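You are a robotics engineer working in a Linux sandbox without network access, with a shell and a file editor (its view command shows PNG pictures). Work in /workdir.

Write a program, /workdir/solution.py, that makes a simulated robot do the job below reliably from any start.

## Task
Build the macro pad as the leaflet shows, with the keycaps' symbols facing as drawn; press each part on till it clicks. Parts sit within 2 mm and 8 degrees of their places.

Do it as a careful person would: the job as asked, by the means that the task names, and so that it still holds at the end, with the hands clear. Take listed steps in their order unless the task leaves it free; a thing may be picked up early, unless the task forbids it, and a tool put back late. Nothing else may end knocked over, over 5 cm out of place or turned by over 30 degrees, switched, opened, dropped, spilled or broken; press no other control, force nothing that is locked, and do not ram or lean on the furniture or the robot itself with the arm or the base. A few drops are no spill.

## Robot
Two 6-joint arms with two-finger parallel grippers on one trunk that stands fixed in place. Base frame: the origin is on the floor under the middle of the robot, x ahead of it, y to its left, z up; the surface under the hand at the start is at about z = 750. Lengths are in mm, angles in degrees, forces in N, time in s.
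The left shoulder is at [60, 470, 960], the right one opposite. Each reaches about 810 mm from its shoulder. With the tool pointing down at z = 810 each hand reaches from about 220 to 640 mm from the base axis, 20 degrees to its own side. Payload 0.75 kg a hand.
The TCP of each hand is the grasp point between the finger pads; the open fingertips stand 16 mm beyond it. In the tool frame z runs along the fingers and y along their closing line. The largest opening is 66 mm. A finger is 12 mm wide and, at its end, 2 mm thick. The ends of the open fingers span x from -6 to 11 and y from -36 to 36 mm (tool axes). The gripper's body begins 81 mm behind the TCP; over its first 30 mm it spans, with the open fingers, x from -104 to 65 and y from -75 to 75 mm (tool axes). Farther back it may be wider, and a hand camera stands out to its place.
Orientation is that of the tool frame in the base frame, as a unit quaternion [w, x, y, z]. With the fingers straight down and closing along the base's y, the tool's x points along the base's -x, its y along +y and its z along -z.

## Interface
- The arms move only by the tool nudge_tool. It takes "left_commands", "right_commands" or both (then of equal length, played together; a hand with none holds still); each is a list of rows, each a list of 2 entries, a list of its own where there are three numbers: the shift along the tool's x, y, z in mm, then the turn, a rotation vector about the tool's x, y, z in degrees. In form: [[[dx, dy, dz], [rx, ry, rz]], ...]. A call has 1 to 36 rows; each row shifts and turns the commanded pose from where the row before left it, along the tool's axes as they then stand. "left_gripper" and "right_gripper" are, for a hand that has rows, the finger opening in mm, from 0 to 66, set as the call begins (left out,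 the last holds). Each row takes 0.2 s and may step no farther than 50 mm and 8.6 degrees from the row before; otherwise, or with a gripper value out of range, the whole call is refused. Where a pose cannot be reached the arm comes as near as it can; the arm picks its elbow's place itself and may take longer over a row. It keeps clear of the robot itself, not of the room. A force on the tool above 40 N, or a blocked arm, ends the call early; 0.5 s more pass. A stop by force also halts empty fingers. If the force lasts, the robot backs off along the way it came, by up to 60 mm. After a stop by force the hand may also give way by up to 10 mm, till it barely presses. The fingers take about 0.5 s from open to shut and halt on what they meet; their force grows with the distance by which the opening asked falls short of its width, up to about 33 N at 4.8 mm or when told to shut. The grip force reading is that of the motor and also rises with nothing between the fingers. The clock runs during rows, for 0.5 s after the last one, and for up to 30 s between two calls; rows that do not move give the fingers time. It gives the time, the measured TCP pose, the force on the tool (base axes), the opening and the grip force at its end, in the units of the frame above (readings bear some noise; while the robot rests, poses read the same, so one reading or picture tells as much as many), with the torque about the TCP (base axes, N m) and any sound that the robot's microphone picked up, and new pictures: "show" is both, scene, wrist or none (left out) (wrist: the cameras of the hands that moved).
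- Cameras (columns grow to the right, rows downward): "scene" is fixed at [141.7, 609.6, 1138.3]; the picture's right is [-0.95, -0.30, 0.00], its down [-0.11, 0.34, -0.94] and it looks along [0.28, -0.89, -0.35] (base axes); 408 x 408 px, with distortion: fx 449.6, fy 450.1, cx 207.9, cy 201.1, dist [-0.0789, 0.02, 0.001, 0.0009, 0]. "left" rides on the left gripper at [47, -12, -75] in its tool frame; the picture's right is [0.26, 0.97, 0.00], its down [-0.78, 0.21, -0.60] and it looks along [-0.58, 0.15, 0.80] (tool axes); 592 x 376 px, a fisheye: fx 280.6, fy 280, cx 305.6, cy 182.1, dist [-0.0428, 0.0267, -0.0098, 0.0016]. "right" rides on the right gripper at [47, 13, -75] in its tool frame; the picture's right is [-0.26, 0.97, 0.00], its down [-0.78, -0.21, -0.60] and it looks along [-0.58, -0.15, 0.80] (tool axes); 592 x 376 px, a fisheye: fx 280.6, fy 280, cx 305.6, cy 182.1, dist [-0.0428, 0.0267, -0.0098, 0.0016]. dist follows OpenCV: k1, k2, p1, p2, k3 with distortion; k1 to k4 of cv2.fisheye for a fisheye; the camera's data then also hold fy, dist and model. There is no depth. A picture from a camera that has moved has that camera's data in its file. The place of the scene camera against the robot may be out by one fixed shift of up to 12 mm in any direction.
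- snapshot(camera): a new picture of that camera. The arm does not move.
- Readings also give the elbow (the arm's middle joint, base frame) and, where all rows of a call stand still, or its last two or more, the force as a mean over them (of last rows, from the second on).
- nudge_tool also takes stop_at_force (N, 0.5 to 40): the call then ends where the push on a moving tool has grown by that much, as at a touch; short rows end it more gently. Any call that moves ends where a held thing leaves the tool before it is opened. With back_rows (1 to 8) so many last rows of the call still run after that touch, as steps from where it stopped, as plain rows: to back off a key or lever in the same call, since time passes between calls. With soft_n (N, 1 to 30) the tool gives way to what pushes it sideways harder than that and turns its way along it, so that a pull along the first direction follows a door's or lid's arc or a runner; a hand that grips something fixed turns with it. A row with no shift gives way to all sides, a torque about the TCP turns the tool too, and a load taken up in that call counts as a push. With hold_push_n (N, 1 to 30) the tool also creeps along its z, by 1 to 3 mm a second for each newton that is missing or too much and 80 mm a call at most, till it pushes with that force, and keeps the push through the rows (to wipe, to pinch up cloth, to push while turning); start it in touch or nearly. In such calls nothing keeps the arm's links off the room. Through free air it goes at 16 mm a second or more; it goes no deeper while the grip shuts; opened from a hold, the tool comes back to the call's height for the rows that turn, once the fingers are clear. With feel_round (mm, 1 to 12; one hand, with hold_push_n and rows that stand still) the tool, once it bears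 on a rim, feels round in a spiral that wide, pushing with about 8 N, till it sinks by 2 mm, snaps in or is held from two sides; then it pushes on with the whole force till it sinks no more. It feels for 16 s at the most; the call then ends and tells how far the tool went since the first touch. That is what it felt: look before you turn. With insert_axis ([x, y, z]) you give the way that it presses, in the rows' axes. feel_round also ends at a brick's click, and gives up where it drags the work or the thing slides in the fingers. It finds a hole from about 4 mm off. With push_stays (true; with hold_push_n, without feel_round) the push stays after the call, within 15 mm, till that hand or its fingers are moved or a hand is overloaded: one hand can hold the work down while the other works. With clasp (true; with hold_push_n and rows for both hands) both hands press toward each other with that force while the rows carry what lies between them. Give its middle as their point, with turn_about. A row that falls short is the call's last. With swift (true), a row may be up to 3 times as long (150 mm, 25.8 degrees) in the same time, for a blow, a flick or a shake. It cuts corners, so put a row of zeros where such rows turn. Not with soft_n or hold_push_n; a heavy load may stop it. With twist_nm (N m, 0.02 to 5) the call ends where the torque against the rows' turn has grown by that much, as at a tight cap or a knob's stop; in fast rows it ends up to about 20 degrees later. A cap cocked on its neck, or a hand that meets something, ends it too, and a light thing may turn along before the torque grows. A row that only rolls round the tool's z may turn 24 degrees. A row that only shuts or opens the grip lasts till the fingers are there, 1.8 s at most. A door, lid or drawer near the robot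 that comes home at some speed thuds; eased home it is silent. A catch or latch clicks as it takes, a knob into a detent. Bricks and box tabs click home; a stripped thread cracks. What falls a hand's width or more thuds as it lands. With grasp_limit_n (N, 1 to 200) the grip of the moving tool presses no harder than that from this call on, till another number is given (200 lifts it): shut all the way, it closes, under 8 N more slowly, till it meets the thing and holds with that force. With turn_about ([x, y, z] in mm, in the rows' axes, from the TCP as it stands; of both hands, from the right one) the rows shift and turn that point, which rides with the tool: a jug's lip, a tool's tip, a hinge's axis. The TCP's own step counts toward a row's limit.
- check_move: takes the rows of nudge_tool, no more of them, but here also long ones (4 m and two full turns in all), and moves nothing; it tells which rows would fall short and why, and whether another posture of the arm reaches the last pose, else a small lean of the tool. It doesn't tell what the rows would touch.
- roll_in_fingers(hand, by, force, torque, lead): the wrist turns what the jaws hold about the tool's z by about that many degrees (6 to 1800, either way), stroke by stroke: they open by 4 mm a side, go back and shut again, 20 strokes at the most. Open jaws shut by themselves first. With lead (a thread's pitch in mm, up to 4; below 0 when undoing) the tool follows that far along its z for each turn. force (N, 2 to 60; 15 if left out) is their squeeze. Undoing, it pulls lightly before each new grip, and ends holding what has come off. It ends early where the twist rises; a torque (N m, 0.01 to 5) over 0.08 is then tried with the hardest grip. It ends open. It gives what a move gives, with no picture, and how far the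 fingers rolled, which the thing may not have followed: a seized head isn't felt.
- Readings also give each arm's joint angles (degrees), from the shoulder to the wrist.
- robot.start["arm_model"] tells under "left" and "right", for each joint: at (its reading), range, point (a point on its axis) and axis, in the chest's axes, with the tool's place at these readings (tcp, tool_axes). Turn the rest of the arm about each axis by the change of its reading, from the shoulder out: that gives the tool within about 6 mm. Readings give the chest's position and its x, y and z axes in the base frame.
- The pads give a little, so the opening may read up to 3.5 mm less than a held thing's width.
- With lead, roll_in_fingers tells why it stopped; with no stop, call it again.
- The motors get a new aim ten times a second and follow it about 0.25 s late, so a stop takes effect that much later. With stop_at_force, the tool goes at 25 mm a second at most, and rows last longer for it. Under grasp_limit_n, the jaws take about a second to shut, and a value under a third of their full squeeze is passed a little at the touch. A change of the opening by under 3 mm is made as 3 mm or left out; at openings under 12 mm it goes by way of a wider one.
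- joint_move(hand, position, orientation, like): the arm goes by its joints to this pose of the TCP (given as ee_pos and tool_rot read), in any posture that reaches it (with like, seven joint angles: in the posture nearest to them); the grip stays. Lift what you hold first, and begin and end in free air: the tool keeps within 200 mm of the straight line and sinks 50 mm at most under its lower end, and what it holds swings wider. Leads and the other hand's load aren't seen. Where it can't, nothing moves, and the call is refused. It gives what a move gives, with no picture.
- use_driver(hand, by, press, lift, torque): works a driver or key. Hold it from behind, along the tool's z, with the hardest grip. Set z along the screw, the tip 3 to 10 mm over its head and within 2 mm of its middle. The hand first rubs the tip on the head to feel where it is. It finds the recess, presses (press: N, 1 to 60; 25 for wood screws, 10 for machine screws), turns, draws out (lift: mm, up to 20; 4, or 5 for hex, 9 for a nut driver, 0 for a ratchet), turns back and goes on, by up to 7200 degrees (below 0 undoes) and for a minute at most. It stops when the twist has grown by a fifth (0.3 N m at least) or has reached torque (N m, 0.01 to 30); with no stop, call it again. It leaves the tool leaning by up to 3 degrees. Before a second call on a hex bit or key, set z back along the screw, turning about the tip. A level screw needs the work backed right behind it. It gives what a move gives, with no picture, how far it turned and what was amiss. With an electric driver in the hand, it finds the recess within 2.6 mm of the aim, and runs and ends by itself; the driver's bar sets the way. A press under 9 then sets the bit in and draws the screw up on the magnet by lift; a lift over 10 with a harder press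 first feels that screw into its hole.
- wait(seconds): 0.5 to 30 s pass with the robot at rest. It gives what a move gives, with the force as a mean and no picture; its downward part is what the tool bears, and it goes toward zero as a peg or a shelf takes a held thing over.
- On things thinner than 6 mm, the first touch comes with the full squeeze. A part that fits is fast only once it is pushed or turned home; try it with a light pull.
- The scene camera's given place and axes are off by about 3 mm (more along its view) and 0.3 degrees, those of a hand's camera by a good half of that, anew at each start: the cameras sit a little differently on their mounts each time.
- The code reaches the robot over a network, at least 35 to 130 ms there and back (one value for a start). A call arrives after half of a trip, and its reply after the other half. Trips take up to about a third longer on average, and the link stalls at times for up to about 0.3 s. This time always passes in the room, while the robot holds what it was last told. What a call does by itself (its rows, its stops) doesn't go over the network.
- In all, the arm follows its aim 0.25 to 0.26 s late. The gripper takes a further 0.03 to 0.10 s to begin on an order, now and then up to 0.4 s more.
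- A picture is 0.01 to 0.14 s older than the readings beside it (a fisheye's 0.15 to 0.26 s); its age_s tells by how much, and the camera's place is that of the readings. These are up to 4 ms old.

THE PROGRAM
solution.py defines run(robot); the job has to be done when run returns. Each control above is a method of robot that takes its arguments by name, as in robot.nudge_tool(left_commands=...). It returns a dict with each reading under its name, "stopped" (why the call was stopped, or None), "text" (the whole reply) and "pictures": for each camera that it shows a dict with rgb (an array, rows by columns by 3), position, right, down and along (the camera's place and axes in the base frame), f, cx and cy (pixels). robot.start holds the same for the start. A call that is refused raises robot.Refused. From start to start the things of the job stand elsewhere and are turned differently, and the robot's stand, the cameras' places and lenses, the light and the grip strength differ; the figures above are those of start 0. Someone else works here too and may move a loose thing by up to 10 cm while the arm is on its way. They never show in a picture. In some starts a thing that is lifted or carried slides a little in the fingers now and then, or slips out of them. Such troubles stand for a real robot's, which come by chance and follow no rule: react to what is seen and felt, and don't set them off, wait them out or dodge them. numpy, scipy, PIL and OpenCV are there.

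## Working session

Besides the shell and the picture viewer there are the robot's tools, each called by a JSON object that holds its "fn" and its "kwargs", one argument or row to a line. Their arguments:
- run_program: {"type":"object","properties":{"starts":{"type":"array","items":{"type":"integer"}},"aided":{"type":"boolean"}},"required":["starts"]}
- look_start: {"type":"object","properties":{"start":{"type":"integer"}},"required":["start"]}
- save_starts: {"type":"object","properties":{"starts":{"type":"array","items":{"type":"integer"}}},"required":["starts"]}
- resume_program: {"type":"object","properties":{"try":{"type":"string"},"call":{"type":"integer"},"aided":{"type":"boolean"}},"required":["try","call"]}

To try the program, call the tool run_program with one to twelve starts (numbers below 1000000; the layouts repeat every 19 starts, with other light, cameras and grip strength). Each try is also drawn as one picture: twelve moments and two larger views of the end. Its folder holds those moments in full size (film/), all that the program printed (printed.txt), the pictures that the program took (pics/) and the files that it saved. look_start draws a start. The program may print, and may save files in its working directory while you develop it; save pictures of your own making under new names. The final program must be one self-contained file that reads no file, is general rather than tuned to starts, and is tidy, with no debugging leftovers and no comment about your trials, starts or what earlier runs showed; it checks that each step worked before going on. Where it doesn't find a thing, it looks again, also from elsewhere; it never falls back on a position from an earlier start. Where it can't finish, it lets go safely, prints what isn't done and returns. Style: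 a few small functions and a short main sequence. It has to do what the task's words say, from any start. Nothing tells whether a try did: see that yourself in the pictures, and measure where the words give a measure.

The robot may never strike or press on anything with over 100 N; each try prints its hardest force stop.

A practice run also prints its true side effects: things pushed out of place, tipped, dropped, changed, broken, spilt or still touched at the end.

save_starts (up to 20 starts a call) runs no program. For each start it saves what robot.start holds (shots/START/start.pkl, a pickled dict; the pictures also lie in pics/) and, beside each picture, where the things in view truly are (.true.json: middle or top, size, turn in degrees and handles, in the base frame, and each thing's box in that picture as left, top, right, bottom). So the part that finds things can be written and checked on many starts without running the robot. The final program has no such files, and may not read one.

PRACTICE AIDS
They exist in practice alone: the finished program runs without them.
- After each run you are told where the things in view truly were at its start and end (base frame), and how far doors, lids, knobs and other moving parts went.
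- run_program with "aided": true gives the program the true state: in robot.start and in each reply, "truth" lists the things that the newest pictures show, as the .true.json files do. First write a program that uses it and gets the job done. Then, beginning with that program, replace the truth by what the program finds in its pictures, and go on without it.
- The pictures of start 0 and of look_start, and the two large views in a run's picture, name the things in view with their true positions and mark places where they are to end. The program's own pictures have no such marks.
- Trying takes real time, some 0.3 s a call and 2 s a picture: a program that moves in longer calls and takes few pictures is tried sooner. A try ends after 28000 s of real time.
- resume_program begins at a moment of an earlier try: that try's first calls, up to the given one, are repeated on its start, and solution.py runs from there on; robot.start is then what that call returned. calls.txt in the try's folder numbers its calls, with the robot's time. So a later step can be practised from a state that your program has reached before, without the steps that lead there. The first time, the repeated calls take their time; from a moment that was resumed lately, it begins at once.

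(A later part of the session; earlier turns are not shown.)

```bash
cd /workdir && cat dev.py var.py && cat t23.py && cat lg.py && ls && ls runs | tail -15
```

```text
# ================================================================= DEV APPENDIX
import pickle as _pk, time as _tm, os as _os, builtins as _bi, random as _rd, traceback as _tb
np.set_printoptions(suppress=True, precision=2, linewidth=220)
cv2.setNumThreads(1)
_LOG = []; _F = []
def print(*a):
    if not _F: _F.append(open('dev.txt', 'w'))
    _bi.print(*a, file=_F[0], flush=True)
    if str(a[0]).startswith(('Trouble', 'Not fitted', 'The macro')): _bi.print(*a, f'(step {len(_S["kit"].fitted)})')
def _near(reply, p, name=None):
    T = [t for t in reply.get('truth') or [] if name is None or name in t['name']]
    if not T: return ''
    t = min(T, key=lambda t: norm(np.array(t['centre']) - p))
    return f"{t['name']} {t['centre']} yaw {t['yaw']} tilt {t['tilt']}"
def _wrap(owner, name, after=None, before=None):
    f = getattr(owner, name) if not isinstance(owner, dict) else owner[name]
    def g(*a, **k):
        if before: before(*a, **k)
        r = f(*a, **k)
        if after: after(r, *a, **k)
        return r
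    if isinstance(owner, dict): owner[name] = g
    else: setattr(owner, name, g)
_S = dict(fit=0, shifts=0, calls=0)
def _fit(r, *a, **k): _S['fit'] = r[0]; _S.setdefault('fits', []).append(round(float(r[0]), 2))
_wrap(View, 'fit', _fit)
def _photo(v, h):
    v.hand = h; _S['fits'] = []
    pic = dict(h.reply['pictures'][h.side]); pic['rgb'] = cv2.imencode('.png', pic['rgb'])[1]
    _LOG.append(dict(h=h.side, n=_S['calls'], pic=pic, read=h.read(), error=h.error.copy(), mount=h.mount, opening=h.reading('opening'),
                     load=h.load and h.load.kind.name, hold=None if h.hold is None else h.hold.copy(), clock=h.reply['clock'], truth=h.reply.get('truth'),
                     things=[(t.kind.name, t.at.copy()) for t in _S['kit'].things], fitted=len(_S['kit'].fitted)))
_wrap(Hand, 'photograph', _photo)
_wrap(Kit, '__init__', lambda r, k, robot: _S.update(kit=k))
_wrap(Hand, 'calibrate', lambda r, h, p: print('  mount', h.side, round(h.mount_match, 2)))
_look0 = Kit.look
def _look(kit, h, group):
    try: return _look0(kit, h, group)
    finally:
        _LOG[-1]['after'] = dict(error=h.error.copy(), things=[(t.kind.name, t.at.copy()) for t in kit.things])
        print(f'  look#{len(_LOG)-1} c{_S["calls"]} t={h.reply["clock"]:.0f}', _S['fits'], 'err', h.error.round(1), group[0].kind.name, group[0].place.round(1), round(yaw_of(group[0].at), 1), 'tip', (apply(h.true(), TIP) - group[0].place).round(1) if not h.load else '')
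Kit.look = _look
def _rel(h): return gap(inv(_S['kit'].seat(*_S['kit'].steps[0])) @ h.true() @ h.hold @ pose(2 * UP)).round(1) - [0, 0, 2, 0, 0, 0]
def _hold(q, h, v):
    _LOG[-1]['hold2'] = h.hold.copy(); P = h.true() @ h.hold
    print('     hold', round(q, 2), _rel(h), 'tip', apply(inv(h.hold), TIP).round(1), 'open', h.reading('opening'), _near(h.reply, P[:3, 3] + 8 * UP))
_wrap(Hand, 'check_hold', _hold)
_wrap(Hand, 'shift', lambda *a, **k: _S.update(shifts=_S['shifts'] + 1))
_wrap(Hand, 'settle', lambda r, h, p, g, t: print('     settle', _S['shifts'], (g - apply(h.true(), p)).round(2), 'lag', gap(h.aim, h.read())[:3].round(1)), lambda *a: _S.update(shifts=0))
def _sight(r, k, v):
    _LOG[-1]['after'] = dict(error=v.hand.error.copy(), things=[(t.kind.name, t.at.copy()) for t in k.things])
    print(f'  sight#{len(_LOG)-1} c{_S["calls"]}', v.hand.side, _S['fits'], 'board', k.board is not None, 'seen', len(r), 'missing before', len(k.missing()), v.hand.error.round(1))
_wrap(Kit, 'sight', _sight)
def _survey(r, k):
    print('SURVEY', [(t.kind.name[:7], *t.place[:2].round().astype(int).tolist(), round(yaw_of(t.at))) for t in [k.pad, k.board] + k.loose], 'floor', round(k.floor, 1), [h.error.round(1) for h in k.hands], 'MISSING', [x.name for x in k.missing()])
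_wrap(Kit, 'survey', _survey)
_play0 = play
def play(plans, opening=None, **k):
    _S['calls'] += 1; h = list(plans)[0]; t0 = h.reply['clock']
    reply = _play0(plans, opening, **k)
    for l in reply['text'].split('\n'):
        if not l.startswith(('left_', 'right_', 'clock', 'chest', 'left joints', 'right joints', 'stops so far')) and l.strip() and '.png' not in l: print('   TEXT', l[:200])
    if ('hold_push_n' in k or 'stop_at_force' in k) and h.load:
        print('  PUSH', f'c{_S["calls"]}', h.load.kind.name, round(k['stop_at_force']) if 'stop_at_force' in k else 'feel', _rel(h), h.reading('contact_force'), h.reading('opening'), 'dt', round(reply['clock'] - t0, 1), 'clicked', h.clicked)
    elif 'stop_at_force' in k: print('  TOP', f'c{_S["calls"]}', round(k['stop_at_force']), (apply(h.true(), TIP) - apply(_S['kit'].seat(*_S['kit'].steps[0]), _S['kit'].steps[0][0].top * UP)).round(1), h.reading('contact_force'), 'clicked', h.clicked)
    if len(plans) > 1: print('  BOTH', [(h.reading('ee_pos'), h.reading('contact_force'), h.reading('opening')) for h in plans])
    return reply
_grip0 = Hand.grip
def _grip(h, opening):
    z = h.read()[:3, 3]
    if opening == 0 and _S.get('slow') and not h.load:
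        play({h: [h.aim] * 5}, 0, grasp_limit_n=6); play({h: [h.aim] * 2}, 0, grasp_limit_n=200)
    else: _grip0(h, opening)
    if opening == 0 and h.reading('opening') > 1: print('  GRIP', h.side, h.reading('opening'), h.reading('finger_force'), 'moved', (h.read()[:3, 3] - z).round(1), _S.get('par'), 'tip', apply(inv(h.hold), TIP).round(2), _near(h.reply, (h.true() @ h.hold)[:3, 3] + 8 * UP))
Hand.grip = _grip
def _before_pick(kit, part, spot):
    _vary(part)
    print('=====', len(kit.fitted), part.kind.name, np.round(spot, 1), f'c{_S["calls"]}', sorted((round(float(g[0])), g[1].side) for g in grasps(kit, part, spot)))
_wrap(globals(), 'pick', None, _before_pick)
_wrap(globals(), 'put_back', None, lambda *a: print('PUT BACK'))
_wrap(globals(), 'slide_board', lambda r, kit, by: print('SLID', kit.slid), lambda kit, by: print('SLIDE', by))
def _start(): return int(_os.getcwd().split('start')[-1])
def _vary(part): pass
def _setup(): pass
_run = run
def run(robot):
    t = _tm.process_time(); _setup()
    try: _run(robot)
    except Exception: print(_tb.format_exc()); raise
    finally:
        _pk.dump(_LOG, open('log.pkl', 'wb')); print('cpu', round(_tm.process_time() - t))
def _vary(part):
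    global PAST, FEEL
    if part.kind is SWITCH: SWITCH.grip = _rd.choice([7, 8, 9]); PAST = _rd.choice([0, 1.5])
    else: PAST = _rd.choice([0, 1.5, 1.5])
    FEEL = _rd.choice([12, 20])
    _S['par'] = (part.kind.grip, PAST, FEEL)
_persist0 = persist
def persist(kit, action, tries):
    if action is do_step and max(h.reply['clock'] for h in kit.hands) > 1050: print('Trouble: out of time'); return False
    ok = _persist0(kit, action, min(tries, 2))
    if not ok and action is do_step and _S.setdefault('skips', 0) < 2:
        _S['skips'] += 1; print('SKIP'); _persist0(kit, clear_hands, 1)
        kind, spot = kit.steps[0]; kit.steps[:] = [s for s in kit.steps if s[1] != spot or (kind is not SWITCH and s[0] is not kind)]
        return _persist0(kit, Kit.survey, 1)
    return ok
import glob,re,sys
pat,kind=sys.argv[1],sys.argv[2]
for f in sorted(glob.glob(f'runs/{pat}/dev.txt')):
    T=open(f).read().split('=====')[1:]
    for b in T:
        L=b.split('\n')
        if kind not in L[0]: continue
        out=[f.split('start')[1][:-8],L[0].split()[0],L[0].split()[1][:3]];last=None
        for l in L:
            if l.startswith('  GRIP'):
                m=re.search(r'GRIP (\w)\w+ ([\d.]+) [\d.]+ moved \[(.*?)\] (\(.*?\)|None) tip \[(.*?)\]',l);t=m[5].split()
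                if last: out.append(last);last=None
                out.append(f"G{m[1]}{m[2]}{m[4].replace(' ','')}z{float(t[2]):.1f}")
            elif l.startswith('     hold'):
                m=re.search(r'hold ([\d.]+) \[(.*?)\] tip \[(.*?)\] open ([\d.]+)',l);r=[float(x) for x in m[2].split()];t=[float(x) for x in m[3].split()]
                last=f"[{r[0]:.1f},{r[1]:.1f},{r[2]:.1f} p{r[3]:.0f} r{r[4]:.0f} y{t[1]:.0f} z{t[2]:.0f}]"
            elif l.startswith('  PUSH'):
                m=re.search(r'(feel|\d+) \[(.*?)\] .* dt ([\d.]+) clicked (\w)',l);r=m[2].split()
                if last: out.append(last);last=None
                out.append(f"P{m[1][:2]}:{r[2]},{float(m[3]):.0f}s{m[4]}")
            elif l.startswith('  TOP'):
                m=re.search(r'\[(.*?)\] .* clicked (\w)',l)
                if last: out.append(last);last=None
                out.append('T'+','.join(m[1].split())+m[2])
            elif l.startswith('Trouble'):
                if last: out.append(last);last=None
                out.append('!'+('LEFT' if 'left the tool' in l else 'FORCE' if 'limit' in l else l[-5:]))
        print(' '.join(out)[:int(sys.argv[3]) if len(sys.argv)>3 else 170])
from dv import *
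import sys
def load(run): return pickle.load(open(f'runs/{run}/log.pkl','rb'))
def pic(o): p=dict(o['pic']);p['rgb']=cv2.imdecode(p['rgb'],1) if p['rgb'].ndim<3 else p['rgb'];return p
def view(o,after=True):
    a=o.get('after') if after and o.get('after') else o
    X=nudged(o['read'],a['error']);B=fingers(X,o['opening'])
    W=[Thing(KINDS[n],at) for n,at in a['things']]
    if o['load']: B.append(Thing(KINDS[o['load']],X@o.get('hold2',o['hold']),1.5))
    return View(pic(o),X@o['mount'],B),W,X
def raw(v,centre,size,sc): return draw(v,[],[],centre,size,sc)
if __name__=='__main__':
    L=load(sys.argv[1]);mode=sys.argv[2];ims=[]
    for i in map(int,sys.argv[3:]):
        v,W,X=view(L[i]);held=v.blockers[4:]
        if mode=='full': ims.append(text(draw(v,W+held,v.blockers[:4],sc=1.2),str(i)))
        elif mode=='raw': ims.append(text(draw(v,[],[],sc=1.2),str(i)))
        elif mode=='tip': ims.append(text(draw(v,W+held,v.blockers[:4],apply(X,[3,0,16]),55,3),str(i)))
        elif mode=='tipraw': ims.append(text(draw(v,[],[],apply(X,[3,0,16]),55,3),str(i)))
    sheet(ims,min(len(ims),2 if mode in('full','raw') else 4))
P1.pkl
W0.pkl
W1.pkl
__pycache__
an1.py
an2.py
ba0.py
ba1.py
core.py
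crop.py
dev.py
ds.pkl
dv.py
ed1.py
edge.py
exp023.py
fba.pkl
fba.py
g1.py
g2.py
lg.py
lib.py
main.py
main_v1.py
main_v2.py
mont.py
montage.py
o1.py
pics
plot.py
reach.py
reach2.py
reg.py
runs
shots
solution.py
start0
t1.py
t10.py
t11.py
t12.py
t13.py
t14.py
t15.py
t16.py
t17.py
t18.py
t19.py
t2.py
t20.py
t21.py
t22.py
t23.py
t24.py
t25.py
t26.py
t27.py
t28.py
t29.py
t3.py
t30.py
t31.py
t32.py
t4.py
t5.py
t6.py
t7.py
t8.py
t9.py
v
var.py
vis.py
027_start27
027_start32
027_start35
028_start38
028_start39
028_start40
028_start41
028_start43
028_start44
028_start45
028_start46
028_start50
028_start53
028_start54
028_start56
```

```bash
cd /workdir && for s in 38 39 40 41 43 44 45 46 50 53 54 56; do echo "== $s"; grep -n -E "^Trouble|SKIP|PUT BACK|SLID|^SLIDE" runs/028_start$s/dev.txt | cut -c1-150; done | head -220
```

```text
== 38
82:Trouble: the switch did not click
114:Trouble: the switch did not click
115:SKIP
116:PUT BACK
165:Trouble: the switch did not click
198:Trouble: the switch did not click
199:SKIP
200:PUT BACK
253:Trouble: the switch did not click
285:Trouble: the switch did not click
286:PUT BACK
== 39
18:SLIDE [-70.  10.   0.]
28:SLID [-71.1   11.65   0.  ]
127:Trouble: the pad is not where it was
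132:Trouble: a move was stopped (stopped in row 12 (left hand): the held thing left the tool; the commanded pose is now the measured one)
133:SKIP
134:PUT BACK
235:Trouble: the switch did not click
258:Trouble: the switch did not click
259:SKIP
260:PUT BACK
301:Trouble: out of time
302:SLIDE [ 67.1  -11.65  -0.  ]
309:Trouble: a move was stopped (stopped in row 7 (left hand): the force on the tool passed its limit at 40 N (the readings are from after the stop); 
325:SLIDE [ 67.1  -11.65  -0.  ]
332:Trouble: a move was stopped (stopped in row 7 (left hand): the force on the tool passed its limit at 40 N (the readings are from after the stop); 
== 40
18:SLIDE [-45.  45.   0.]
31:SLID [-46.6   47.05   0.  ]
139:Trouble: the pad is not where it was
210:Trouble: the switch did not click
309:Trouble: the green keycap is not where it was
346:Trouble: out of time
347:SLIDE [ 42.6  -47.05  -0.  ]
354:Trouble: a move was stopped (stopped in row 6 (left hand): the force on the tool passed its limit at 40 N (the readings are from after the stop); 
368:SLIDE [ 42.6  -47.05  -0.  ]
375:Trouble: a move was stopped (stopped in row 7 (left hand): the force on the tool passed its limit at 40 N (the readings are from after the stop); 
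== 41
10:SLIDE [-45.  55.   0.]
20:SLID [-45.8   56.35   0.  ]
44:Trouble: the switch was not gripped
151:Trouble: the switch is not where it was
184:Trouble: the switch was not gripped
185:SKIP
216:Trouble: the switch was not gripped
271:Trouble: the switch is not where it was
306:Trouble: out of time
307:SLIDE [ 41.8  -56.35  -0.  ]
320:SLID [-2.45  1.05  0.  ]
== 43
18:SLIDE [-15.  25.   0.]
28:SLID [-14.75  23.55   0.  ]
144:Trouble: a move was stopped (stopped in row 6 (left hand): the held thing left the tool; the commanded pose is now the measured one)
247:Trouble: the switch was not found
265:Trouble: the switch was not found
266:SKIP
317:Trouble: the orange keycap is not where it was
344:Trouble: out of time
345:SLIDE [ 10.75 -23.55  -0.  ]
358:SLID [-2.8 -5.5  0. ]
== 44
10:SLIDE [-25.  30.   0.]
20:SLID [-24.6   31.25   0.  ]
42:Trouble: the switch did not click
75:Trouble: the switch did not click
76:SKIP
77:PUT BACK
120:Trouble: the switch does not lie right in the fingers
153:Trouble: the switch did not click
154:SKIP
155:PUT BACK
316:Trouble: out of time
317:SLIDE [ 20.6  -31.25  -0.  ]
324:Trouble: a move was stopped (stopped in row 7 (left hand): the force on the tool passed its limit at 41 N (the readings are from after the stop); 
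333:SLIDE [ 20.6  -31.25  -0.  ]
340:Trouble: a move was stopped (stopped in row 9 (left hand): the force on the tool passed its limit at 40 N (the readings are from after the stop); 
== 45
55:Trouble: the switch did not click
113:Trouble: the switch did not click
141:Trouble: the switch did not click
142:SKIP
143:PUT BACK
166:Trouble: a move was stopped (stopped in row 3 (left hand): the held thing left the tool; the commanded pose is now the measured one)
189:Trouble: the switch is not where it was
190:SKIP
310:Trouble: out of time
== 46
58:Trouble: the switch does not lie right in the fingers
77:Trouble: the switch does not lie right in the fingers
78:SKIP
79:PUT BACK
236:Trouble: the switch is not where it was
307:Trouble: out of time
== 50
240:Trouble: the green keycap is not where it was
289:Trouble: the orange keycap is not where it was
310:Trouble: the orange keycap is not where it was
311:SKIP
329:Trouble: out of time
== 53
21:SLIDE [-30. -25.   0.]
34:SLID [-32.05 -25.9    0.  ]
81:Trouble: the switch did not click
112:Trouble: the switch did not click
113:SKIP
114:PUT BACK
156:Trouble: the switch did not click
189:Trouble: the switch did not click
190:SKIP
191:PUT BACK
215:Trouble: the switch is not where it was
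276:Trouble: the switch did not click
309:Trouble: the switch did not click
310:PUT BACK
312:SLIDE [28.05 25.9  -0.  ]
319:Trouble: a move was stopped (stopped in row 7 (right hand): the force on the tool passed its limit at 40 N (the readings are from after the stop);
336:SLIDE [28.05 25.9  -0.  ]
343:Trouble: a move was stopped (stopped in row 8 (right hand): the force on the tool passed its limit at 40 N (the readings are from after the stop);
== 54
10:SLIDE [-10. -10.   0.]
20:SLID [-10.25 -10.3    0.  ]
72:Trouble: the switch did not click
100:Trouble: the switch did not click
101:SKIP
102:PUT BACK
185:Trouble: the switch did not click
242:Trouble: the switch did not click
270:Trouble: the switch did not click
271:SKIP
272:PUT BACK
307:Trouble: out of time
== 56
38:Trouble: the switch did not click
70:Trouble: the switch did not click
71:SKIP
72:PUT BACK
113:Trouble: the switch did not click
145:Trouble: the switch did not click
146:SKIP
147:PUT BACK
208:Trouble: the switch did not click
240:Trouble: the switch did not click
241:PUT BACK
```

```bash
cd /workdir && python t23.py '028_*' keycap 200; python t23.py '028_start5*' switch 170; ls runs/028_start39 | head; du -sh runs
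```

```text
40 8 gre !t was
40 8 gre Gr16.2(2.5,0,12)z2.8 [0.0,-0.4,7.1 p1 r1 y-0 z3] Pfe:-1.1,7sT ! time !FORCE !FORCE
43 7 gre Gr16.3(2.5,1.5,20)z2.8 [-0.1,-0.1,6.0 p0 r2 y2 z3] Pfe:-1.6,9sT
43 8 yel Gr16.3(2.5,0,12)z1.7 [0.0,-0.0,7.3 p3 r0 y-1 z2] Pfe:-0.5,10sT
43 9 ora !t was
43 9 ora Gr16.3(2.5,0,12)z2.4 [-0.6,-0.4,6.1 p2 r1 y-0 z3] Pfe:-0.4,10sT ! time
46 7 gre Gr16.2(2.5,1.5,12)z2.5 [-0.4,0.5,6.9 p-0 r0 y2 z3] Pfe:0.2,9sT
46 8 yel Gr16.2(2.5,1.5,12)z2.0 [-0.5,-0.1,5.8 p1 r-0 y2 z3] Pfe:1.4,18sF P21:-4.,4sT P4:-5.4,2sT ! time
50 8 gre !t was
50 8 gre Gr16.3(2.5,1.5,20)z2.4 [-0.1,0.3,7.1 p2 r1 y1 z3] Pfe:-0.6,8sT
50 9 yel Gr16.1(2.5,1.5,20)z2.1 [-0.5,0.3,5.6 p2 r0 y2 z3] Pfe:0.5,8sT
50 10 ora !t was
50 10 ora !t was ! time
50 0 swi Gl14.5(7,1.5,12)z6.7 [-0.3,-0.0,7.5 p1 r1 y-1 z6] Pfe:2.9,18sF P23:2.6,4sF P1:3.1,1sF [0.8,-1.0,3.6 p-3 r-1 y-1 z6] T-2.2,2.8,-1.5T T-4.,3.,-3.7T T-4.,2.9,-2.9T
50 1 swi Gl14.3(8,0,20)z8.5 [-0.2,-0.5,8.0 p-1 r5 y-1 z8] Pfe:1.8,18sF P26:1.5,4sF P4:2.,1sF [-0.1,-1.2,2.4 p-6 r4 y-1 z7] T-3.4,6.,-3.7T T-3.8,6.4,-5.1T T-4.,6.8,-4.7T
50 2 swi Gl14.3(8,1.5,12)z7.7 [-0.3,0.2,7.3 p-1 r6 y-2 z7] Pfe:1.5,18sF P19:1.7,4sF [0.8,-0.0,2.8 p-2 r4 y-2 z6] T-1.5,3.7,-1.9T T-1.9,5.5,-3.5T
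50 3 swi Gl14.0(7,1.5,20)z7.6 [-0.4,0.2,7.9 p-1 r8 y-2 z7] Pfe:1.1,18sF P22:1.1,4sF P1:1.7,1sF [0.2,-0.7,2.7 p-5 r7 y-2 z7] T-4.3,3.3,-2.7T T-4.8,3.3,-3.T T-4.9,3.5,-2.6T
50 4 swi Gl14.5(8,1.5,20)z8.1 [0.2,0.2,7.8 p-1 r2 y-1 z8] Pfe:1.3,18sF P24:1.3,4sF [0.1,-0.7,1.6 p-5 r0 y-1 z7] T-0.2,0.2,-0.1T T-0.6,0.7,-0.2T
50 5 swi Gl14.3(8,0,20)z7.0 [0.1,0.2,8.5 p-1 r4 y1 z6] Pfe:1.8,18sF P22:1.8,3sF [0.5,-0.8,3.1 p-5 r3 y1 z6] T-1.,1.4,-0.5T T-1.4,2.,-0.5T
50 6 swi Gl13.1(9,0,20)z8.9 Gl14.3(9,0,20)z8.5 [-0.5,0.1,6.6 p-1 r5 y1 z8] Pfe:0.9,18sF P24:1.1,4sF [-0.1,-0.7,1.8 p-5 r4 y1 z8] T0.2,-0.4,0.9T T-0.1,-0.2,1.4T
50 7 swi Gl14.5(8,0,20)z8.6 [-0.2,-0.5,7.7 p-2 r-4 y0 z8] Pfe:0.5,18sF P26:0.2,4sF P1:0.7,1sF [0.3,-0.6,1.6 p-5 r-5 y0 z8] T-0.6,1.3,-0.2T T-0.9,1.6,-0.1T
53 0 swi Gl14.5(9,1.5,12)z8.3 [-0.2,-0.5,6.8 p6 r-2 y1 z8] Pfe:1.7,18sF P18:1.8,2sF [0.6,-0.4,2.4 p-1 r-2 y-1 z7] T-3.2,4.,-2.1T T-3.6,3.7,-2.3T T-3.7,3.,-1.9T
53 1 swi Gl14.3(7,0,12)z7.0 [-0.2,0.3,8.6 p-2 r-4 y1 z6] Pfe:3.4,18sF P24:2.9,4sF P8:3.1,2sF [3.0,-1.2,3.5 p-5 r-7 y1 z6] !click Gl14.5(7,0,12)z5.7 [-0.4,-0.6,7.2 p-1 r-2
53 1 swi Gl14.3(7,0,12)z7.0 [-0.1,-0.5,6.5 p-3 r-0 y-0 z6] Pfe:2.7,18sF P25:2.2,4sF P7:2.1,2sF [6.4,-5.3,2.8 p-5 r-5 y-0 z6] !click Gl14.5(7,0,12)z6.1 [-0.3,-0.3,6.8 p1 r
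53 1 swi !t was
53 1 swi Gl14.5(7,0,12)z7.4 [0.3,0.7,7.5 p-2 r1 y1 z7] Pfe:2.9,18sF P25:3.2,4sF [0.9,-0.6,3.7 p-6 r-1 y0 z6] T-3.3,5.4,-2.6T T-3.9,9.8,-6.3T T-3.9,8.8,-6.2T
53 2 swi Gl14.1(9,1.5,12)z9.0 [-0.7,-0.0,7.6 p-1 r-2 y-2 z8] Pfe:2.1,18sF P23:2.2,4sF [1.3,-0.9,2.4 p-4 r-6 y-2 z8] !click Gl14.3(9,1.5,12)z8.2 [0.7,0.1,8.2 p0 r-5 y-2 z8
54 0 swi Gl14.3(7,0,20)z7.0 [0.3,0.1,8.4 p1 r3 y-0 z6] Pfe:3.3,18sF P26:3.1,3sF [-0.3,0.2,3.5 p-2 r1 y-1 z6] T-3.3,1.3,-2.7T T-3.7,1.,-2.3T
54 1 swi Gl14.3(9,0,20)z9.2 [0.6,0.4,7.5 p-0 r-6 y2 z9] Pfe:0.9,18sF P19:1.1,2sF [2.7,-0.6,1.2 p-2 r-7 y2 z9] !click Gl14.1(9,0,20)z8.6 [0.0,-0.1,8.0 p1 r-8 y1 z8] Pfe:2.
54 1 swi Gl14.5(7,1.5,20)z6.8 [0.7,0.3,7.1 p-2 r-3 y-1 z7] Pfe:1.3,18sF P18:1.3,3sF [0.6,-0.4,2.1 p-2 r-2 y-1 z7] T-0.8,0.4,0.2T T-1.1,0.6,0.5T
54 2 swi Gl14.1(9,1.5,12)z9.1 [0.3,0.1,8.1 p-2 r6 y-2 z9] Pfe:0.1,18sF P24:0.3,3sF [-0.1,-1.2,0.6 p-6 r2 y-2 z9] T0.3,0.8,0.2T T-0.,0.9,0.4T
54 3 swi Gl14.3(7,0,12)z6.9 [-0.3,0.4,7.4 p2 r-7 y-2 z6] Pfe:3.,18sF P26:2.9,3sF [2.7,-0.2,3.1 p-0 r-14 y-1 z6] !click Gl14.1(7,0,12)z6.2 [0.0,0.5,7.0 p4 r-19 y-2 z6] Pfe
54 4 swi Gl14.1(8,0,12)z8.1 [-0.3,-0.2,7.6 p-2 r2 y0 z7] Pfe:1.3,18sF P20:1.5,2sF [2.6,-6.6,1.9 p-4 r1 y0 z7] !click Gl14.3(8,0,12)z7.2 [0.3,0.4,7.3 p-1 r3 y0 z6] Pfe:2.2
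54 4 swi Gl14.5(7,1.5,12)z6.9 [-0.4,0.5,7.4 p-1 r-1 y-2 z7] Pfe:2.2,18sF P25:2.2,3sF [0.1,-0.5,2.3 p-4 r-2 y-2 z7] T-0.6,0.4,0.6T ! time
56 0 swi Gl14.3(7,1.5,20)z6.6 [-0.1,-0.5,8.3 p-1 r-3 y-0 z6] Pfe:4.,18sF P19:4.3,3sF [1.3,0.0,4.4 p-4 r-4 y-0 z6] !click Gl14.3(7,1.5,20)z5.5 [-0.4,0.2,7.3 p-1 r-5 y-1 z5
56 0 swi Gl14.3(9,1.5,20)z9.1 [-0.5,0.2,8.4 p-2 r-7 y-2 z8] Pfe:1.5,18sF P26:1.2,4sF P6:1.4,1sF [3.7,-1.5,1.2 p-5 r-8 y-2 z8] !click Gl14.0(9,1.5,20)z7.8 [-0.2,0.1,8.5 p-
56 0 swi Gl14.3(8,0,12)z8.6 [-0.4,0.2,7.9 p-1 r-4 y0 z8] Pfe:1.3,18sF P25:1.7,4sF [0.8,-0.7,2.3 p-4 r-6 y0 z8] T-0.4,-1.2,2.2T T-0.4,-1.4,2.7T
56 1 swi Gl14.3(7,1.5,12)z6.5 [0.4,0.3,7.3 p-1 r-2 y-0 z6] Pfe:4.4,18sF P1:4.3,1sF [2.0,-3.6,4.3 p-4 r-2 y-0 z6] !click Gl14.3(7,1.5,12)z5.5 [-0.3,0.5,7.6 p-0 r-3 y-1 z6]
calls.txt
dev.txt
film
film.png
log.pkl
pics
printed.txt
solution.py
3.1G	runs
```

```bash
cd /workdir && sed -n 18,29p runs/028_start39/dev.txt | cut -c1-260; echo ...; sed -n 300,335p runs/028_start39/dev.txt | cut -c1-300; tail -30 runs/028_start39/calls.txt | cut -c1-260
```

```text
SLIDE [-70.  10.   0.]
  look#15 c36 t=75 [0.87, 0.89] err [-5.3  1.4 -4.6  2.9 -0.3 -4.2] board [523.6 -38.4 754.9] -0.8 tip [ -80.5 -241.1   70.6]
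     settle 4 [-0.37 -0.55 -0.38] lag [ 1.1 -2.2 -2.7]
  look#16 c43 t=85 [0.68, 0.59] err [ 2.7  1.3  0.4  1.2  1.2 -4. ] board [524.1 -38.6 754.9] -0.7 tip [-33.4 244.7  64.7]
     settle 3 [ 0.8   0.22 -0.93] lag [-2.1  2.6 -5.3]
  BOTH [([455.5, -283.4, 780.8], [-4.2, -2.6, 4.0], 11.7), ([487.2, 204.5, 776.4], [2.9, -2.2, 6.1], 11.7)]
  BOTH [([395.6, -272.9, 780.9], [13.6, 6.0, 0.5], 11.7), ([429.5, 215.0, 776.4], [19.0, -10.5, 0.2], 12.0)]
  BOTH [([385.6, -272.0, 780.6], [14.4, 6.5, 0.1], 11.7), ([417.7, 215.9, 776.3], [18.2, -8.8, 1.2], 12.0)]
  BOTH [([383.8, -271.7, 780.6], [-9.5, -5.9, 3.9], 11.7), ([416.7, 216.1, 776.2], [-9.4, 7.7, 7.0], 11.7)]
  BOTH [([384.6, -270.9, 780.9], [-5.2, -2.6, 3.5], 27.8), ([416.8, 215.8, 774.3], [-5.3, 4.3, 2.8], 27.8)]
SLID [-71.1   11.65   0.  ]
===== 0 switch [ 6.  52.1] c54 [(540, 'left')]
...
  TOP c770 8 [-2.8  4.1 -2.2] [-3.9, 2.9, 2.9] clicked True
Trouble: out of time
SLIDE [ 67.1  -11.65  -0.  ]
  look#130 c775 t=1082 [0.76, 0.83] err [-5.9  1.1 -2.4  2.3  0.3 -4.5] board [452.6 -29.  754.6] -0.9 tip [ -77.4 -240.4   67.5]
     settle 4 [ 0.43 -0.71 -0.53] lag [-3.3 -5.9 -0.6]
  look#131 c782 t=1092 [0.78, 0.87] err [ 1.9  1.7 -2.7  0.3  0.2 -4.2] board [452.5 -29.1 754.6] -0.8 tip [-15.1 246.5  77.4]
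     settle 3 [-0.1   0.15 -1.27] lag [-4.3  1.6 -6.8]
  BOTH [([382.3, -273.1, 777.2], [-4.1, -1.0, 3.5], 11.7), ([433.2, 215.1, 779.3], [2.7, -1.1, 7.6], 11.7)]
  BOTH [([384.5, -272.5, 776.9], [2.5, 1.4, 0.5], 27.8), ([434.6, 214.8, 778.6], [-0.4, 0.5, 0.1], 27.8)]
Trouble: a move was stopped (stopped in row 7 (left hand): the force on the tool passed its limit at 40 N (the readings are from after the stop); the commanded pose is now the measured one)
  sight#135 c804 right [] board False seen 0 missing before 9 [ 0.4  1.6  1.1  1.8  2.1 -4.9]
  sight#136 c806 right [0.99] board False seen 0 missing before 9 [-1.4  1.5  1.8  2.1  2.1 -5.2]
  sight#137 c808 right [0.98] board False seen 0 missing before 9 [-1.4  3.   2.2  0.7  1.8 -4.9]
  sight#138 c811 left [] board False seen 0 missing before 9 [-1.3  5.2 -3.6 -0.  -1.1 -5.1]
  sight#139 c813 left [0.77] board False seen 0 missing before 9 [-0.6  2.5 -3.6  0.5 -1.9 -4.9]
  sight#140 c815 left [0.73] board False seen 0 missing before 9 [ 8.1 -5.3 -8.9  1.9  2.  -6.3]
  sight#143 c822 right [0.89] board True seen 3 missing before 9 [-0.7  4.5 -0.8  1.5  1.1 -5.1]
  sight#144 c824 right [0.82] board True seen 4 missing before 7 [-1.2 -1.4  1.4  2.5  1.3 -4.4]
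  sight#145 c826 right [0.85] board True seen 6 missing before 4 [-2.2  1.  -0.3  2.3  0.9 -5. ]
  sight#146 c829 left [0.95] board True seen 1 missing before 3 [11.1  4.5 -6.2  0.4  1.1 -5.1]
  sight#147 c831 left [0.79] board True seen 2 missing before 2 [ 7.6  7.  -1.7  0.2  0.2 -5. ]
  sight#148 c833 left [0.83] board True seen 5 missing before 1 [-2.4  4.6 -3.2  1.4 -1.4 -5.1]
  sight#149 c835 left [0.89] board True seen 3 missing before 0 [-1.5  0.9 -2.   1.2 -1.4 -4.8]
  sight#150 c837 left [0.8] board True seen 3 missing before 0 [ 0.2  2.3 -1.7  1.5 -1.3 -5.4]
SURVEY [('pad', 470, -13, 2), ('board', 453, -25, 0), ('yellow ', 405, -189, 0), ('large k', 392, 180, 1), ('small k', 390, 123, 1), ('red key', 465, -238, 1), ('orange ', 525, -141, -1), ('white k', 465, -140, 0), ('blue ke', 405, -140, 1), ('display', 375, -7, 0), ('teal ke', 525, -190, 1)] floor 
SLIDE [ 67.1  -11.65  -0.  ]
  look#151 c839 t=1197 [0.79, 0.8] err [-3.3  2.7 -4.6  2.8 -0.4 -3.8] board [453.7 -25.4 756.4] -0.3 tip [ -77.2 -240.2   66.6]
     settle 7 [-1.64 -0.62 -0.17] lag [-1.8 -1.1 -2.5]
  look#152 c849 t=1210 [0.66, 0.75] err [ 1.6  6.2 -1.4 -0.8  0.4 -3.7] board [454.  -25.6 756.4] -0.1 tip [-19.5 247.6  64.8]
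     settle 4 [ 0.22 -0.1  -0.03] lag [-3.9  1.  -5.3]
  BOTH [([384.2, -272.9, 781.4], [-4.2, -2.4, 2.0], 11.7), ([431.5, 214.6, 778.4], [2.8, 0.1, 6.0], 11.7)]
  BOTH [([386.6, -272.3, 780.6], [1.4, 1.0, -0.6], 27.8), ([434.0, 213.2, 777.1], [5.3, -3.7, -0.5], 28.1)]
Trouble: a move was stopped (stopped in row 7 (left hand): the force on the tool passed its limit at 40 N (the readings are from after the stop); the commanded pose is now the measured one)
Not fitted: yellow keycap, orange keycap, red keycap, white keycap, blue keycap, teal keycap, display, small knob, large knob.
cpu 66
832 1184.3 s nudge_tool
833 1185.0 s nudge_tool
834 1187.9 s nudge_tool
835 1188.7 s nudge_tool
836 1191.0 s nudge_tool
837 1191.8 s nudge_tool
838 1196.5 s nudge_tool
839 1197.2 s nudge_tool
840 1199.2 s nudge_tool
841 1200.3 s nudge_tool
842 1201.3 s nudge_tool
843 1202.0 s nudge_tool
844 1202.7 s nudge_tool
845 1203.5 s nudge_tool
846 1204.2 s nudge_tool
847 1205.0 s nudge_tool
848 1208.9 s nudge_tool
849 1209.6 s nudge_tool
850 1211.8 s nudge_tool
851 1213.1 s nudge_tool
852 1214.0 s nudge_tool
853 1214.8 s nudge_tool
854 1215.5 s nudge_tool
855 1217.3 s nudge_tool
856 1219.1 s nudge_tool
857 1220.4 s nudge_tool
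858 1223.2 s nudge_tool
859 1225.9 s nudge_tool
860 1229.6 s nudge_tool
861 1233.4 s nudge_tool
```

```bash
cd /workdir && for a in "39 120 133" "40 132 141" "40 304 312" "41 146 153" "41 266 273" "43 312 319" "45 184 190" "46 231 238" "50 235 242" "50 284 311"; do set -- $a; echo "== $1"; sed -n $2,$3p runs/028_start$1/dev.txt | cut -c1-200; done
```

```text
== 39
===== 3 switch [ 6.  -5.1] c260 [(576, 'left')]
  look#44 c263 t=399 [0.91, 0.95] err [ 0.2  0.5 -2.7 -0.2 -0.7 -4.4] switch [454.9 153.  755.9] -1.1 tip [-1.2 -1.4 65.2]
  look#45 c265 t=402 [0.88, 0.88] err [-0.5 -0.6 -2.7 -0.5 -0.8 -4.4] switch [454.8 153.  755.9] -1.8 tip [ 3.6 -2.5 28.9]
     settle 16 [ 0.27 -0.15  0.25] lag [-0.4  1.  -2.3]
  look#46 c282 t=416 [0.84, 0.8] err [-0.4 -0.8 -2.8 -0.5 -0.9 -4.3] switch [454.8 153.  755.9] 0.0 tip [-0.1 -1.6  8.7]
  GRIP left 14.5 33.4 moved [ 0.2 -0.3  0.4] (9, 1.5, 20) tip [-0.19 -1.6   8.74] key switch [454.0, 151.0, 768.0] yaw -90.0 tilt 0
  look#47 c286 t=423 [0.43, 0.48] err [-1.5  0.3 -2.5  0.8 -0.9 -3.8] pad [472.3 -26.6 772.7] 0.4 tip 
Trouble: the pad is not where it was
  GRIP left 14.5 32.8 moved [ 0.2 -0.2  0.1] (9, 1.5, 20) tip [-0.19 -1.6   8.74] key switch [478.0, -32.0, 836.0] yaw -89.0 tilt 0
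  sight#49 c293 right [] board False seen 0 missing before 15 [ 5.6 -3.1  1.4  1.6  2.3 -4.4]
  sight#50 c295 right [1.0] board False seen 0 missing before 15 [ 4.  -3.8  2.4  1.8  2.  -4.6]
  sight#51 c297 right [0.98] board False seen 0 missing before 15 [ 3.5 -2.9  2.2  1.3  1.6 -4.4]
Trouble: a move was stopped (stopped in row 12 (left hand): the held thing left the tool; the commanded pose is now the measured one)
SKIP
== 40
     hold 0.77 [ 0.3 -0.   6.7 -0.5 -3.3 -0.4] tip [-0.   0.9  6.7] open 14.5 key switch [455.0, -47.0, 783.0] yaw -90.0 tilt 3
   TEXT the left tool went since the first touch: [-3.8, 5.4, -0.2]
  PUSH c282 switch feel [-2.4  3.8  2.9 -4.2 -4.7  0.9] [11.5, -13.7, 9.6] 14.5 dt 17.8 clicked False
  PUSH c283 switch 23 [-1.9  3.9  2.8 -6.9 -6.4  1.5] [11.6, -11.9, 25.0] 14.5 dt 3.8 clicked False
   TEXT stopped in row 7 (left hand): the force on the tool changed by as much as was asked; the commanded pose now lies on the row's line, as far along as the tool got
  PUSH c284 switch 8 [-1.4  3.7  3.4 -7.8 -6.9  2.2] [-2.1, 2.6, 1.2] 14.5 dt 2.1 clicked False
  look#51 c285 t=447 [0.42, 0.51] err [-1.5 -0.1 -2.   0.3  0.2 -0.4] pad [446.4 -42.7 774.1] 0.3 tip 
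Trouble: the pad is not where it was
  GRIP left 14.5 31.9 moved [0.  0.  0.1] (7, 0, 20) tip [-0.04  0.94  6.66] key switch [452.0, -42.0, 780.0] yaw -88.0 tilt 9
  sight#53 c294 right [] board False seen 0 missing before 15 [ 2.7 -4.9  1.3  1.4 -1.8  0.8]
== 40
===== 8 green keycap [ 6.  -5.1] c584 [(508, 'right')]
  look#127 c588 t=960 [0.9, 0.91] err [-1.2 -2.1  1.   0.8 -3.   1.1] green keycap [ 500.5 -256.   756.8] -0.2 tip [-2.3  4.7 73.2]
  look#128 c590 t=963 [0.83, 0.82] err [-0.9 -2.4  1.1  0.3 -3.1  1. ] green keycap [ 500.3 -256.   756.8] -0.1 tip [ 1.6  6.7 16. ]
     settle 10 [0.25 0.85 0.19] lag [ 1.5 -4.4  2.3]
  look#129 c601 t=973 [0.78, 0.48] err [-1.2 -2.8  1.1  0.3 -3.4  0.9] green keycap [ 500.3 -256.   756.8] -0.1 tip [-0.4  0.3  2.3]
Trouble: the green keycap is not where it was
  sight#131 c609 right [] board False seen 0 missing before 11 [ 3.3 -7.   1.7  1.5 -2.1  0.7]
  sight#132 c611 right [1.0] board True seen 4 missing before 11 [ 2.9 -8.   1.5  1.2 -2.3  0.6]
  sight#133 c613 right [0.93] board True seen 4 missing before 8 [ 2.8 -8.4  1.5  1.1 -2.3  0.7]
== 41
  look#62 c491 t=560 [0.71, 0.7] err [-4.2 -2.6 -3.5  1.8  1.8 -6.9] switch [440.6  93.6 761.5] -0.9 tip [-0.3 -2.9  7.3]
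     settle 9 [ 0.3  -0.44 -0.  ] lag [ 0.7  1.4 -2.6]
  look#63 c501 t=568 [0.74, 0.77] err [-4.1 -2.7 -3.4  2.   1.6 -6.9] switch [438.1  93.7 761.5] -1.1 tip [ 2.4 -1.4  7.1]
     settle 22 [0.48 0.23 0.02] lag [3.2 0.1 5. ]
  look#64 c524 t=586 [0.66, 0.52] err [-4.  -2.6 -3.5  1.7  1.9 -6.7] switch [438.1  93.7 761.5] -1.1 tip [-0.4 -1.6  7. ]
Trouble: the switch is not where it was
  sight#66 c533 right [] board True seen 4 missing before 17 [-0.8 -0.1  2.  -0.3  0.4  3.1]
  sight#67 c535 right [0.94] board True seen 4 missing before 13 [-2.6  0.8  2.5  0.4 -0.1  3.1]
== 41
  look#127 c1009 t=1073 [0.79, 0.72] err [-3.5 -2.7 -3.6  2.4  1.5 -6.8] switch [440.9  58.2 761.6] -2.9 tip [-0.3 -1.3  8.5]
  GRIP left 12.8 30.8 moved [ 0.1  0.  -0.3] (9, 0, 20) tip [ 0.   -1.28  8.46] key switch [440.0, 61.0, 768.0] yaw -92.0 tilt 0
  look#128 c1013 t=1079 [0.7, 0.76] err [-2.7 -2.2 -3.6  2.7  1.9 -7.1] switch [440.8  58.2 761.6] -1.1 tip [-5.8  2.3 10.4]
     settle 12 [-0.01 -0.47  0.72] lag [ 1.8  2.  -4. ]
  look#129 c1026 t=1090 [0.7, 0.54] err [-3.1 -3.  -3.6  2.4  1.9 -7.1] switch [440.8  58.2 761.6] -1.1 tip [-0.3 -0.4  6.2]
Trouble: the switch is not where it was
  sight#131 c1035 right [] board True seen 4 missing before 14 [-0.9 -0.5  2.   0.   0.1  3.1]
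  sight#132 c1037 right [0.9] board True seen 3 missing before 10 [-2.4  0.6  1.8  0.6 -0.1  3.1]
== 43
===== 9 orange keycap [ 6. 33.] c662 [(505, 'right')]
  look#140 c665 t=1012 [0.81, 0.85] err [-0.3 -2.7  1.8  0.9  3.3 -4.5] orange keycap [ 481.  -180.6  758.2] -0.1 tip [ 0.5  1.6 67.7]
  look#141 c667 t=1015 [0.81, 0.87] err [-0.2 -2.7  1.9  0.6  3.5 -4.5] orange keycap [ 481.1 -180.7  758.2] 0.2 tip [ 2.8  3.5 22.7]
     settle 9 [-0.13  0.22  0.19] lag [ 0.3 -2.3 -3.4]
  look#142 c677 t=1024 [0.75, 0.52] err [-0.2 -2.7  1.9  0.6  3.4 -4.5] orange keycap [ 481.1 -180.7  758.2] 0.2 tip [0.2 1.4 2.4]
Trouble: the orange keycap is not where it was
  sight#144 c685 right [] board True seen 3 missing before 8 [ 1.  -4.2  0.7  0.6  3.6 -4.4]
  sight#145 c687 right [0.96] board True seen 3 missing before 5 [ 0.  -2.6  1.5  0.9  3.5 -4.7]
== 45
===== 2 switch [ 6.  -5.1] c362 [(494, 'left')]
  look#108 c364 t=656 [0.84, 0.68] err [-0.6 -2.1 -2.9  1.4 -0.8 -3.2] switch [440.  188.7 757.9] -0.7 tip [ 0.4 -0.2 75.2]
  look#109 c366 t=658 [0.82, 0.68] err [-0.8 -2.6 -3.   1.1 -0.8 -3.4] switch [440.2 188.8 757.9] 0.2 tip [ 2.4 -1.6 25.8]
     settle 14 [ 0.11  0.29 -0.15] lag [ 1.5  1.1 -0.4]
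  look#110 c381 t=671 [0.76, 0.54] err [-0.8 -2.7 -3.   1.  -0.6 -3.5] switch [440.2 188.8 757.9] 0.2 tip [ 0.  -0.6  8.4]
Trouble: the switch is not where it was
SKIP
== 46
  look#102 c576 t=824 [0.69, 0.88] err [-1.5 -5.1  1.5  0.9 -1.2  1.1] switch [376.6  67.9 757.5] 0.1 tip [-0.  -4.4 28. ]
     settle 4 [-0.26 -0.39 -0.22] lag [-1.5  3.5 -6.1]
  look#103 c581 t=829 [0.68, 0.67] err [-1.6 -4.3  1.8  1.7 -0.9  1.1] switch [376.4  67.9 757.5] 0.6 tip [0.2 0.  8.2]
     settle 11 [ 0.21 -0.47  0.17] lag [-0.6 -1.2 -1.6]
  look#104 c593 t=839 [0.6, 0.53] err [-1.9 -4.3  1.9  2.3 -0.8  1.2] switch [376.4  67.9 757.5] 0.6 tip [-0.5 -1.   8. ]
Trouble: the switch is not where it was
  sight#106 c602 right [] board True seen 7 missing before 11 [ 0.4  1.5 -3.3 -0.7  3.  -1. ]
  sight#107 c604 right [0.94] board True seen 3 missing before 6 [-1.6  3.3 -1.8  0.2  3.  -1. ]
== 50
===== 8 green keycap [ 6.  -5.1] c425 [(536, 'right')]
  look#85 c429 t=713 [0.79, 0.81] err [-2.3 -0.5  0.8  0.5  1.7 -0.9] green keycap [ 495.4 -200.2  755.6] -0.5 tip [-4.1  0.4 80.6]
  look#86 c431 t=716 [0.78, 0.63] err [-1.9 -0.7  0.7  0.6  1.6 -1. ] green keycap [ 495.2 -200.2  755.6] 0.9 tip [-0.7  2.7 21.2]
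     settle 5 [ 0.31 -0.28 -0.64] lag [ 2.7 -3.7 -2.9]
  look#87 c437 t=722 [0.71, 0.48] err [-1.9 -0.6  0.7  0.9  1.6 -1.1] green keycap [ 495.2 -200.2  755.6] 0.9 tip [-0.3  0.4  3.1]
Trouble: the green keycap is not where it was
  sight#91 c451 right [] board True seen 6 missing before 11 [ 0.9  2.6 -2.2 -0.1  2.6 -1.3]
  sight#92 c453 right [0.91] board True seen 3 missing before 5 [-0.1  3.6 -1.8  0.6  2.4 -1.6]
== 50
===== 10 orange keycap [ 6. 33.] c543 [(565, 'right')]
  look#110 c546 t=882 [0.77, 0.85] err [-0.6 -1.9 -1.9  0.3  2.4 -0.8] orange keycap [ 496.4 -102.   755.5] 0.1 tip [-0.9  0.1 65.3]
  look#111 c548 t=885 [0.83, 0.75] err [-0.9 -1.6 -1.8 -0.1  2.8 -0.9] orange keycap [ 496.5 -102.1  755.5] 0.8 tip [ 3.4  3.9 24.2]
     settle 16 [ 0.09  0.1  -0.11] lag [ 1.3 -3.4 -4.2]
  look#112 c565 t=900 [0.7, 0.54] err [-0.9 -1.4 -1.7 -0.4  2.7 -0.9] orange keycap [ 496.5 -102.1  755.5] 0.8 tip [-0.1  1.5  2.7]
Trouble: the orange keycap is not where it was
  sight#115 c577 right [] board True seen 6 missing before 9 [ 1.6 -2.7 -2.4  0.1  2.1 -0.7]
  sight#116 c579 right [0.91] board True seen 2 missing before 4 [ 2.1 -2.2 -2.   0.2  2.  -0.8]
  sight#117 c581 right [0.88] board True seen 5 missing before 3 [ 2.6 -1.4 -1.6  0.5  2.1 -0.7]
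  sight#118 c584 left [] board True seen 2 missing before 3 [ 2.8  5.4  0.4 -1.5  2.9  2.6]
  sight#119 c586 left [0.78] board True seen 2 missing before 1 [ 1.6 -0.   2.  -0.5  2.2  2.6]
  sight#120 c588 left [0.88] board True seen 2 missing before 1 [ 1.7  3.1  2.6 -1.4  2.4  2.5]
  sight#121 c591 right [0.78] board True seen 6 missing before 0 [ 3.2 -2.1 -3.2  1.5  2.3 -0.7]
  sight#122 c593 right [0.86] board True seen 4 missing before 0 [ 2.5 -0.9 -2.   0.5  2.1 -1.1]
  sight#123 c595 right [0.87] board True seen 1 missing before 0 [ 2.2 -3.8 -3.5 -0.5  2.  -0.9]
  sight#124 c597 right [0.77] board True seen 4 missing before 0 [ 1.6 -1.9 -2.2 -0.1  2.2 -0.5]
  sight#125 c599 right [0.91] board True seen 5 missing before 0 [ 2.1 -2.5 -2.1  0.1  2.1 -0.8]
  sight#126 c602 left [0.7] board True seen 1 missing before 0 [-0.3  5.6  2.1 -2.6  1.9  3.2]
  sight#127 c604 left [0.63] board True seen 2 missing before 0 [ 2.8  2.   2.4 -1.5  2.4  2.9]
  sight#128 c606 left [0.84] board True seen 4 missing before 0 [ 3.   4.1 -0.7 -0.4  2.8  2.7]
SURVEY [('pad', 443, 15, -2), ('board', 425, 11, 0), ('red key', 438, -201, 0), ('small k', 359, 160, 0), ('large k', 359, 214, 0), ('orange ', 498, -102, 0), ('blue ke', 378, -103, 1), ('purple ', 43
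===== 10 orange keycap [ 6. 33.] c606 [(564, 'right')]
  look#129 c609 t=988 [0.76, 0.87] err [ 0.2 -1.6 -0.7  0.3  2.3 -0.7] orange keycap [ 497.4 -101.9  756.2] 0.7 tip [ 0.4  0.1 79.2]
  look#130 c611 t=991 [0.79, 0.59] err [ 0.  -1.4 -0.7  0.1  2.4 -0.9] orange keycap [ 497.6 -101.9  756.2] 0.3 tip [ 2.   1.4 24.1]
     settle 15 [-0.32 -0.61 -0.29] lag [ 1.2 -3.8 -3.4]
  look#131 c627 t=1005 [0.77, 0.55] err [ 0.3 -1.4 -0.5 -0.4  2.6 -0.7] orange keycap [ 497.6 -101.9  756.2] 0.3 tip [0.6 0.6 3. ]
Trouble: the orange keycap is not where it was
SKIP
```

```bash
cd /workdir && ls runs | tr '\n' ' '; echo; for f in runs/*/; do n=$(grep -c "^=====" $f/dev.txt 2>/dev/null); d=$(cat $f/dev.txt $f/printed.txt 2>/dev/null | grep -c "TEXT.*left the tool"); [ -n "$n" ] && echo -n "$(basename $f):$n/$d  "; done; echo; cat t27.py; cat dv.py
```

```text
002_start1 003_start0 004_start0 005_start0 006_start0 007_start0 008_start0 009_start0 010_start0 011_start0 012_start0 013_start0 013_start5 014_start0 015_start0 016_start0 017_start0 017_start5 017_start7 018_start0 018_start5 018_start7 019_start0 019_start5 019_start7 020_start0 021_start0 021_start7 022_start7 023_start7 024_start0 024_start1 024_start13 024_start15 024_start16 024_start18 024_start3 024_start6 025_start13 025_start7 026_start13 026_start7 027_start19 027_start20 027_start22 027_start25 027_start26 027_start27 027_start32 027_start35 028_start38 028_start39 028_start40 028_start41 028_start43 028_start44 028_start45 028_start46 028_start50 028_start53 028_start54 028_start56 
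027_start19:25/0  027_start20:23/0  027_start22:16/0  027_start25:17/0  027_start26:24/0  027_start27:27/0  027_start32:22/0  027_start35:26/0  028_start38:4/0  028_start39:8/0  028_start40:10/0  028_start41:9/0  028_start43:12/0  028_start44:8/0  028_start45:9/0  028_start46:11/0  028_start50:13/0  028_start53:6/0  028_start54:7/0  028_start56:4/0  
import pickle,sys,glob,numpy as np
for f in sorted(glob.glob(f'runs/{sys.argv[1]}/log.pkl')):
    L=pickle.load(open(f,'rb'));seen=[]
    for i,o in enumerate(L):
        for t in o['truth'] or []:
            if t['tilt']>8 and t['centre'][2]<775 and not any(s['name']==t['name'] and np.linalg.norm(np.subtract(s['centre'],t['centre']))<8 for s in seen):
                seen.append(t);print(f[5:-8],i,o['fitted'],t)
from main import *
import pickle,time,glob
np.set_printoptions(suppress=True, precision=2, linewidth=200)
cv2.setNumThreads(1)
KINDS={k.name:k for k in [BOARD,PAD,SWITCH,DISPLAY]+KEYCAPS+KNOBS}
def fingers(X,op): return [Thing(k,X@pose([0,w*op/2,0]),.5) for w,k in FINGERS]
def world(d):
    W=[Thing(BOARD,pose([375,-90,758])),Thing(PAD,pose([395,-90,775.8]))]+[Thing(SWITCH,pose([435-60*(i//4),125.3-35*(i%4),759])) for i in range(8)]
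    for k,v in dict(orange=[447,-203],white=[387,-203],blue=[327,-203],teal=[447,-252],purple=[387,-252],yellow=[327,-252],red=[387,-301],green=[447,-301]).items(): W.append(Thing(KINDS[k+' keycap'],pose(v+[758])))
    W+=[Thing(KNOBS[0],pose([310.2,59.7,758])),Thing(KNOBS[1],pose([310.2,114.8,758])),Thing(DISPLAY,pose([297,-70,758]))]
    carry(W,pose(d));return W
def draw(v,things,covers,centre=None,size=40,sc=2):
    im=(255*((v.rgb[:,:,::-1]-1)/255.)**.7).astype(np.uint8);o=np.zeros(2)
    if centre is not None:
        c=v.project(np.array(centre)).round().astype(int);o=c-size;im=cv2.copyMakeBorder(im,300,300,300,300,0)[o[1]+300:o[1]+300+2*size,o[0]+300:o[0]+300+2*size]
    im=cv2.resize(im,None,fx=sc,fy=sc,interpolation=cv2.INTER_CUBIC)
    for u in v.project(v.samples(list(things),list(covers))[0]):
        cv2.circle(im,tuple(np.round(((u-o+.5)*sc-.5)*16).astype(int).tolist()),10,(0,255,0),-1,cv2.LINE_AA,4)
    return im[::-1,::-1].copy()
def sheet(ims,n,name='v/m.png'):
    ims=list(ims)
    while len(ims)%n: ims.append(ims[0]*0)
    cv2.imwrite(name,np.vstack([np.hstack(ims[i:i+n]) for i in range(0,len(ims),n)]))
def text(im,s): cv2.putText(im,s,(3,14),0,.45,(0,255,255),1);return im
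```

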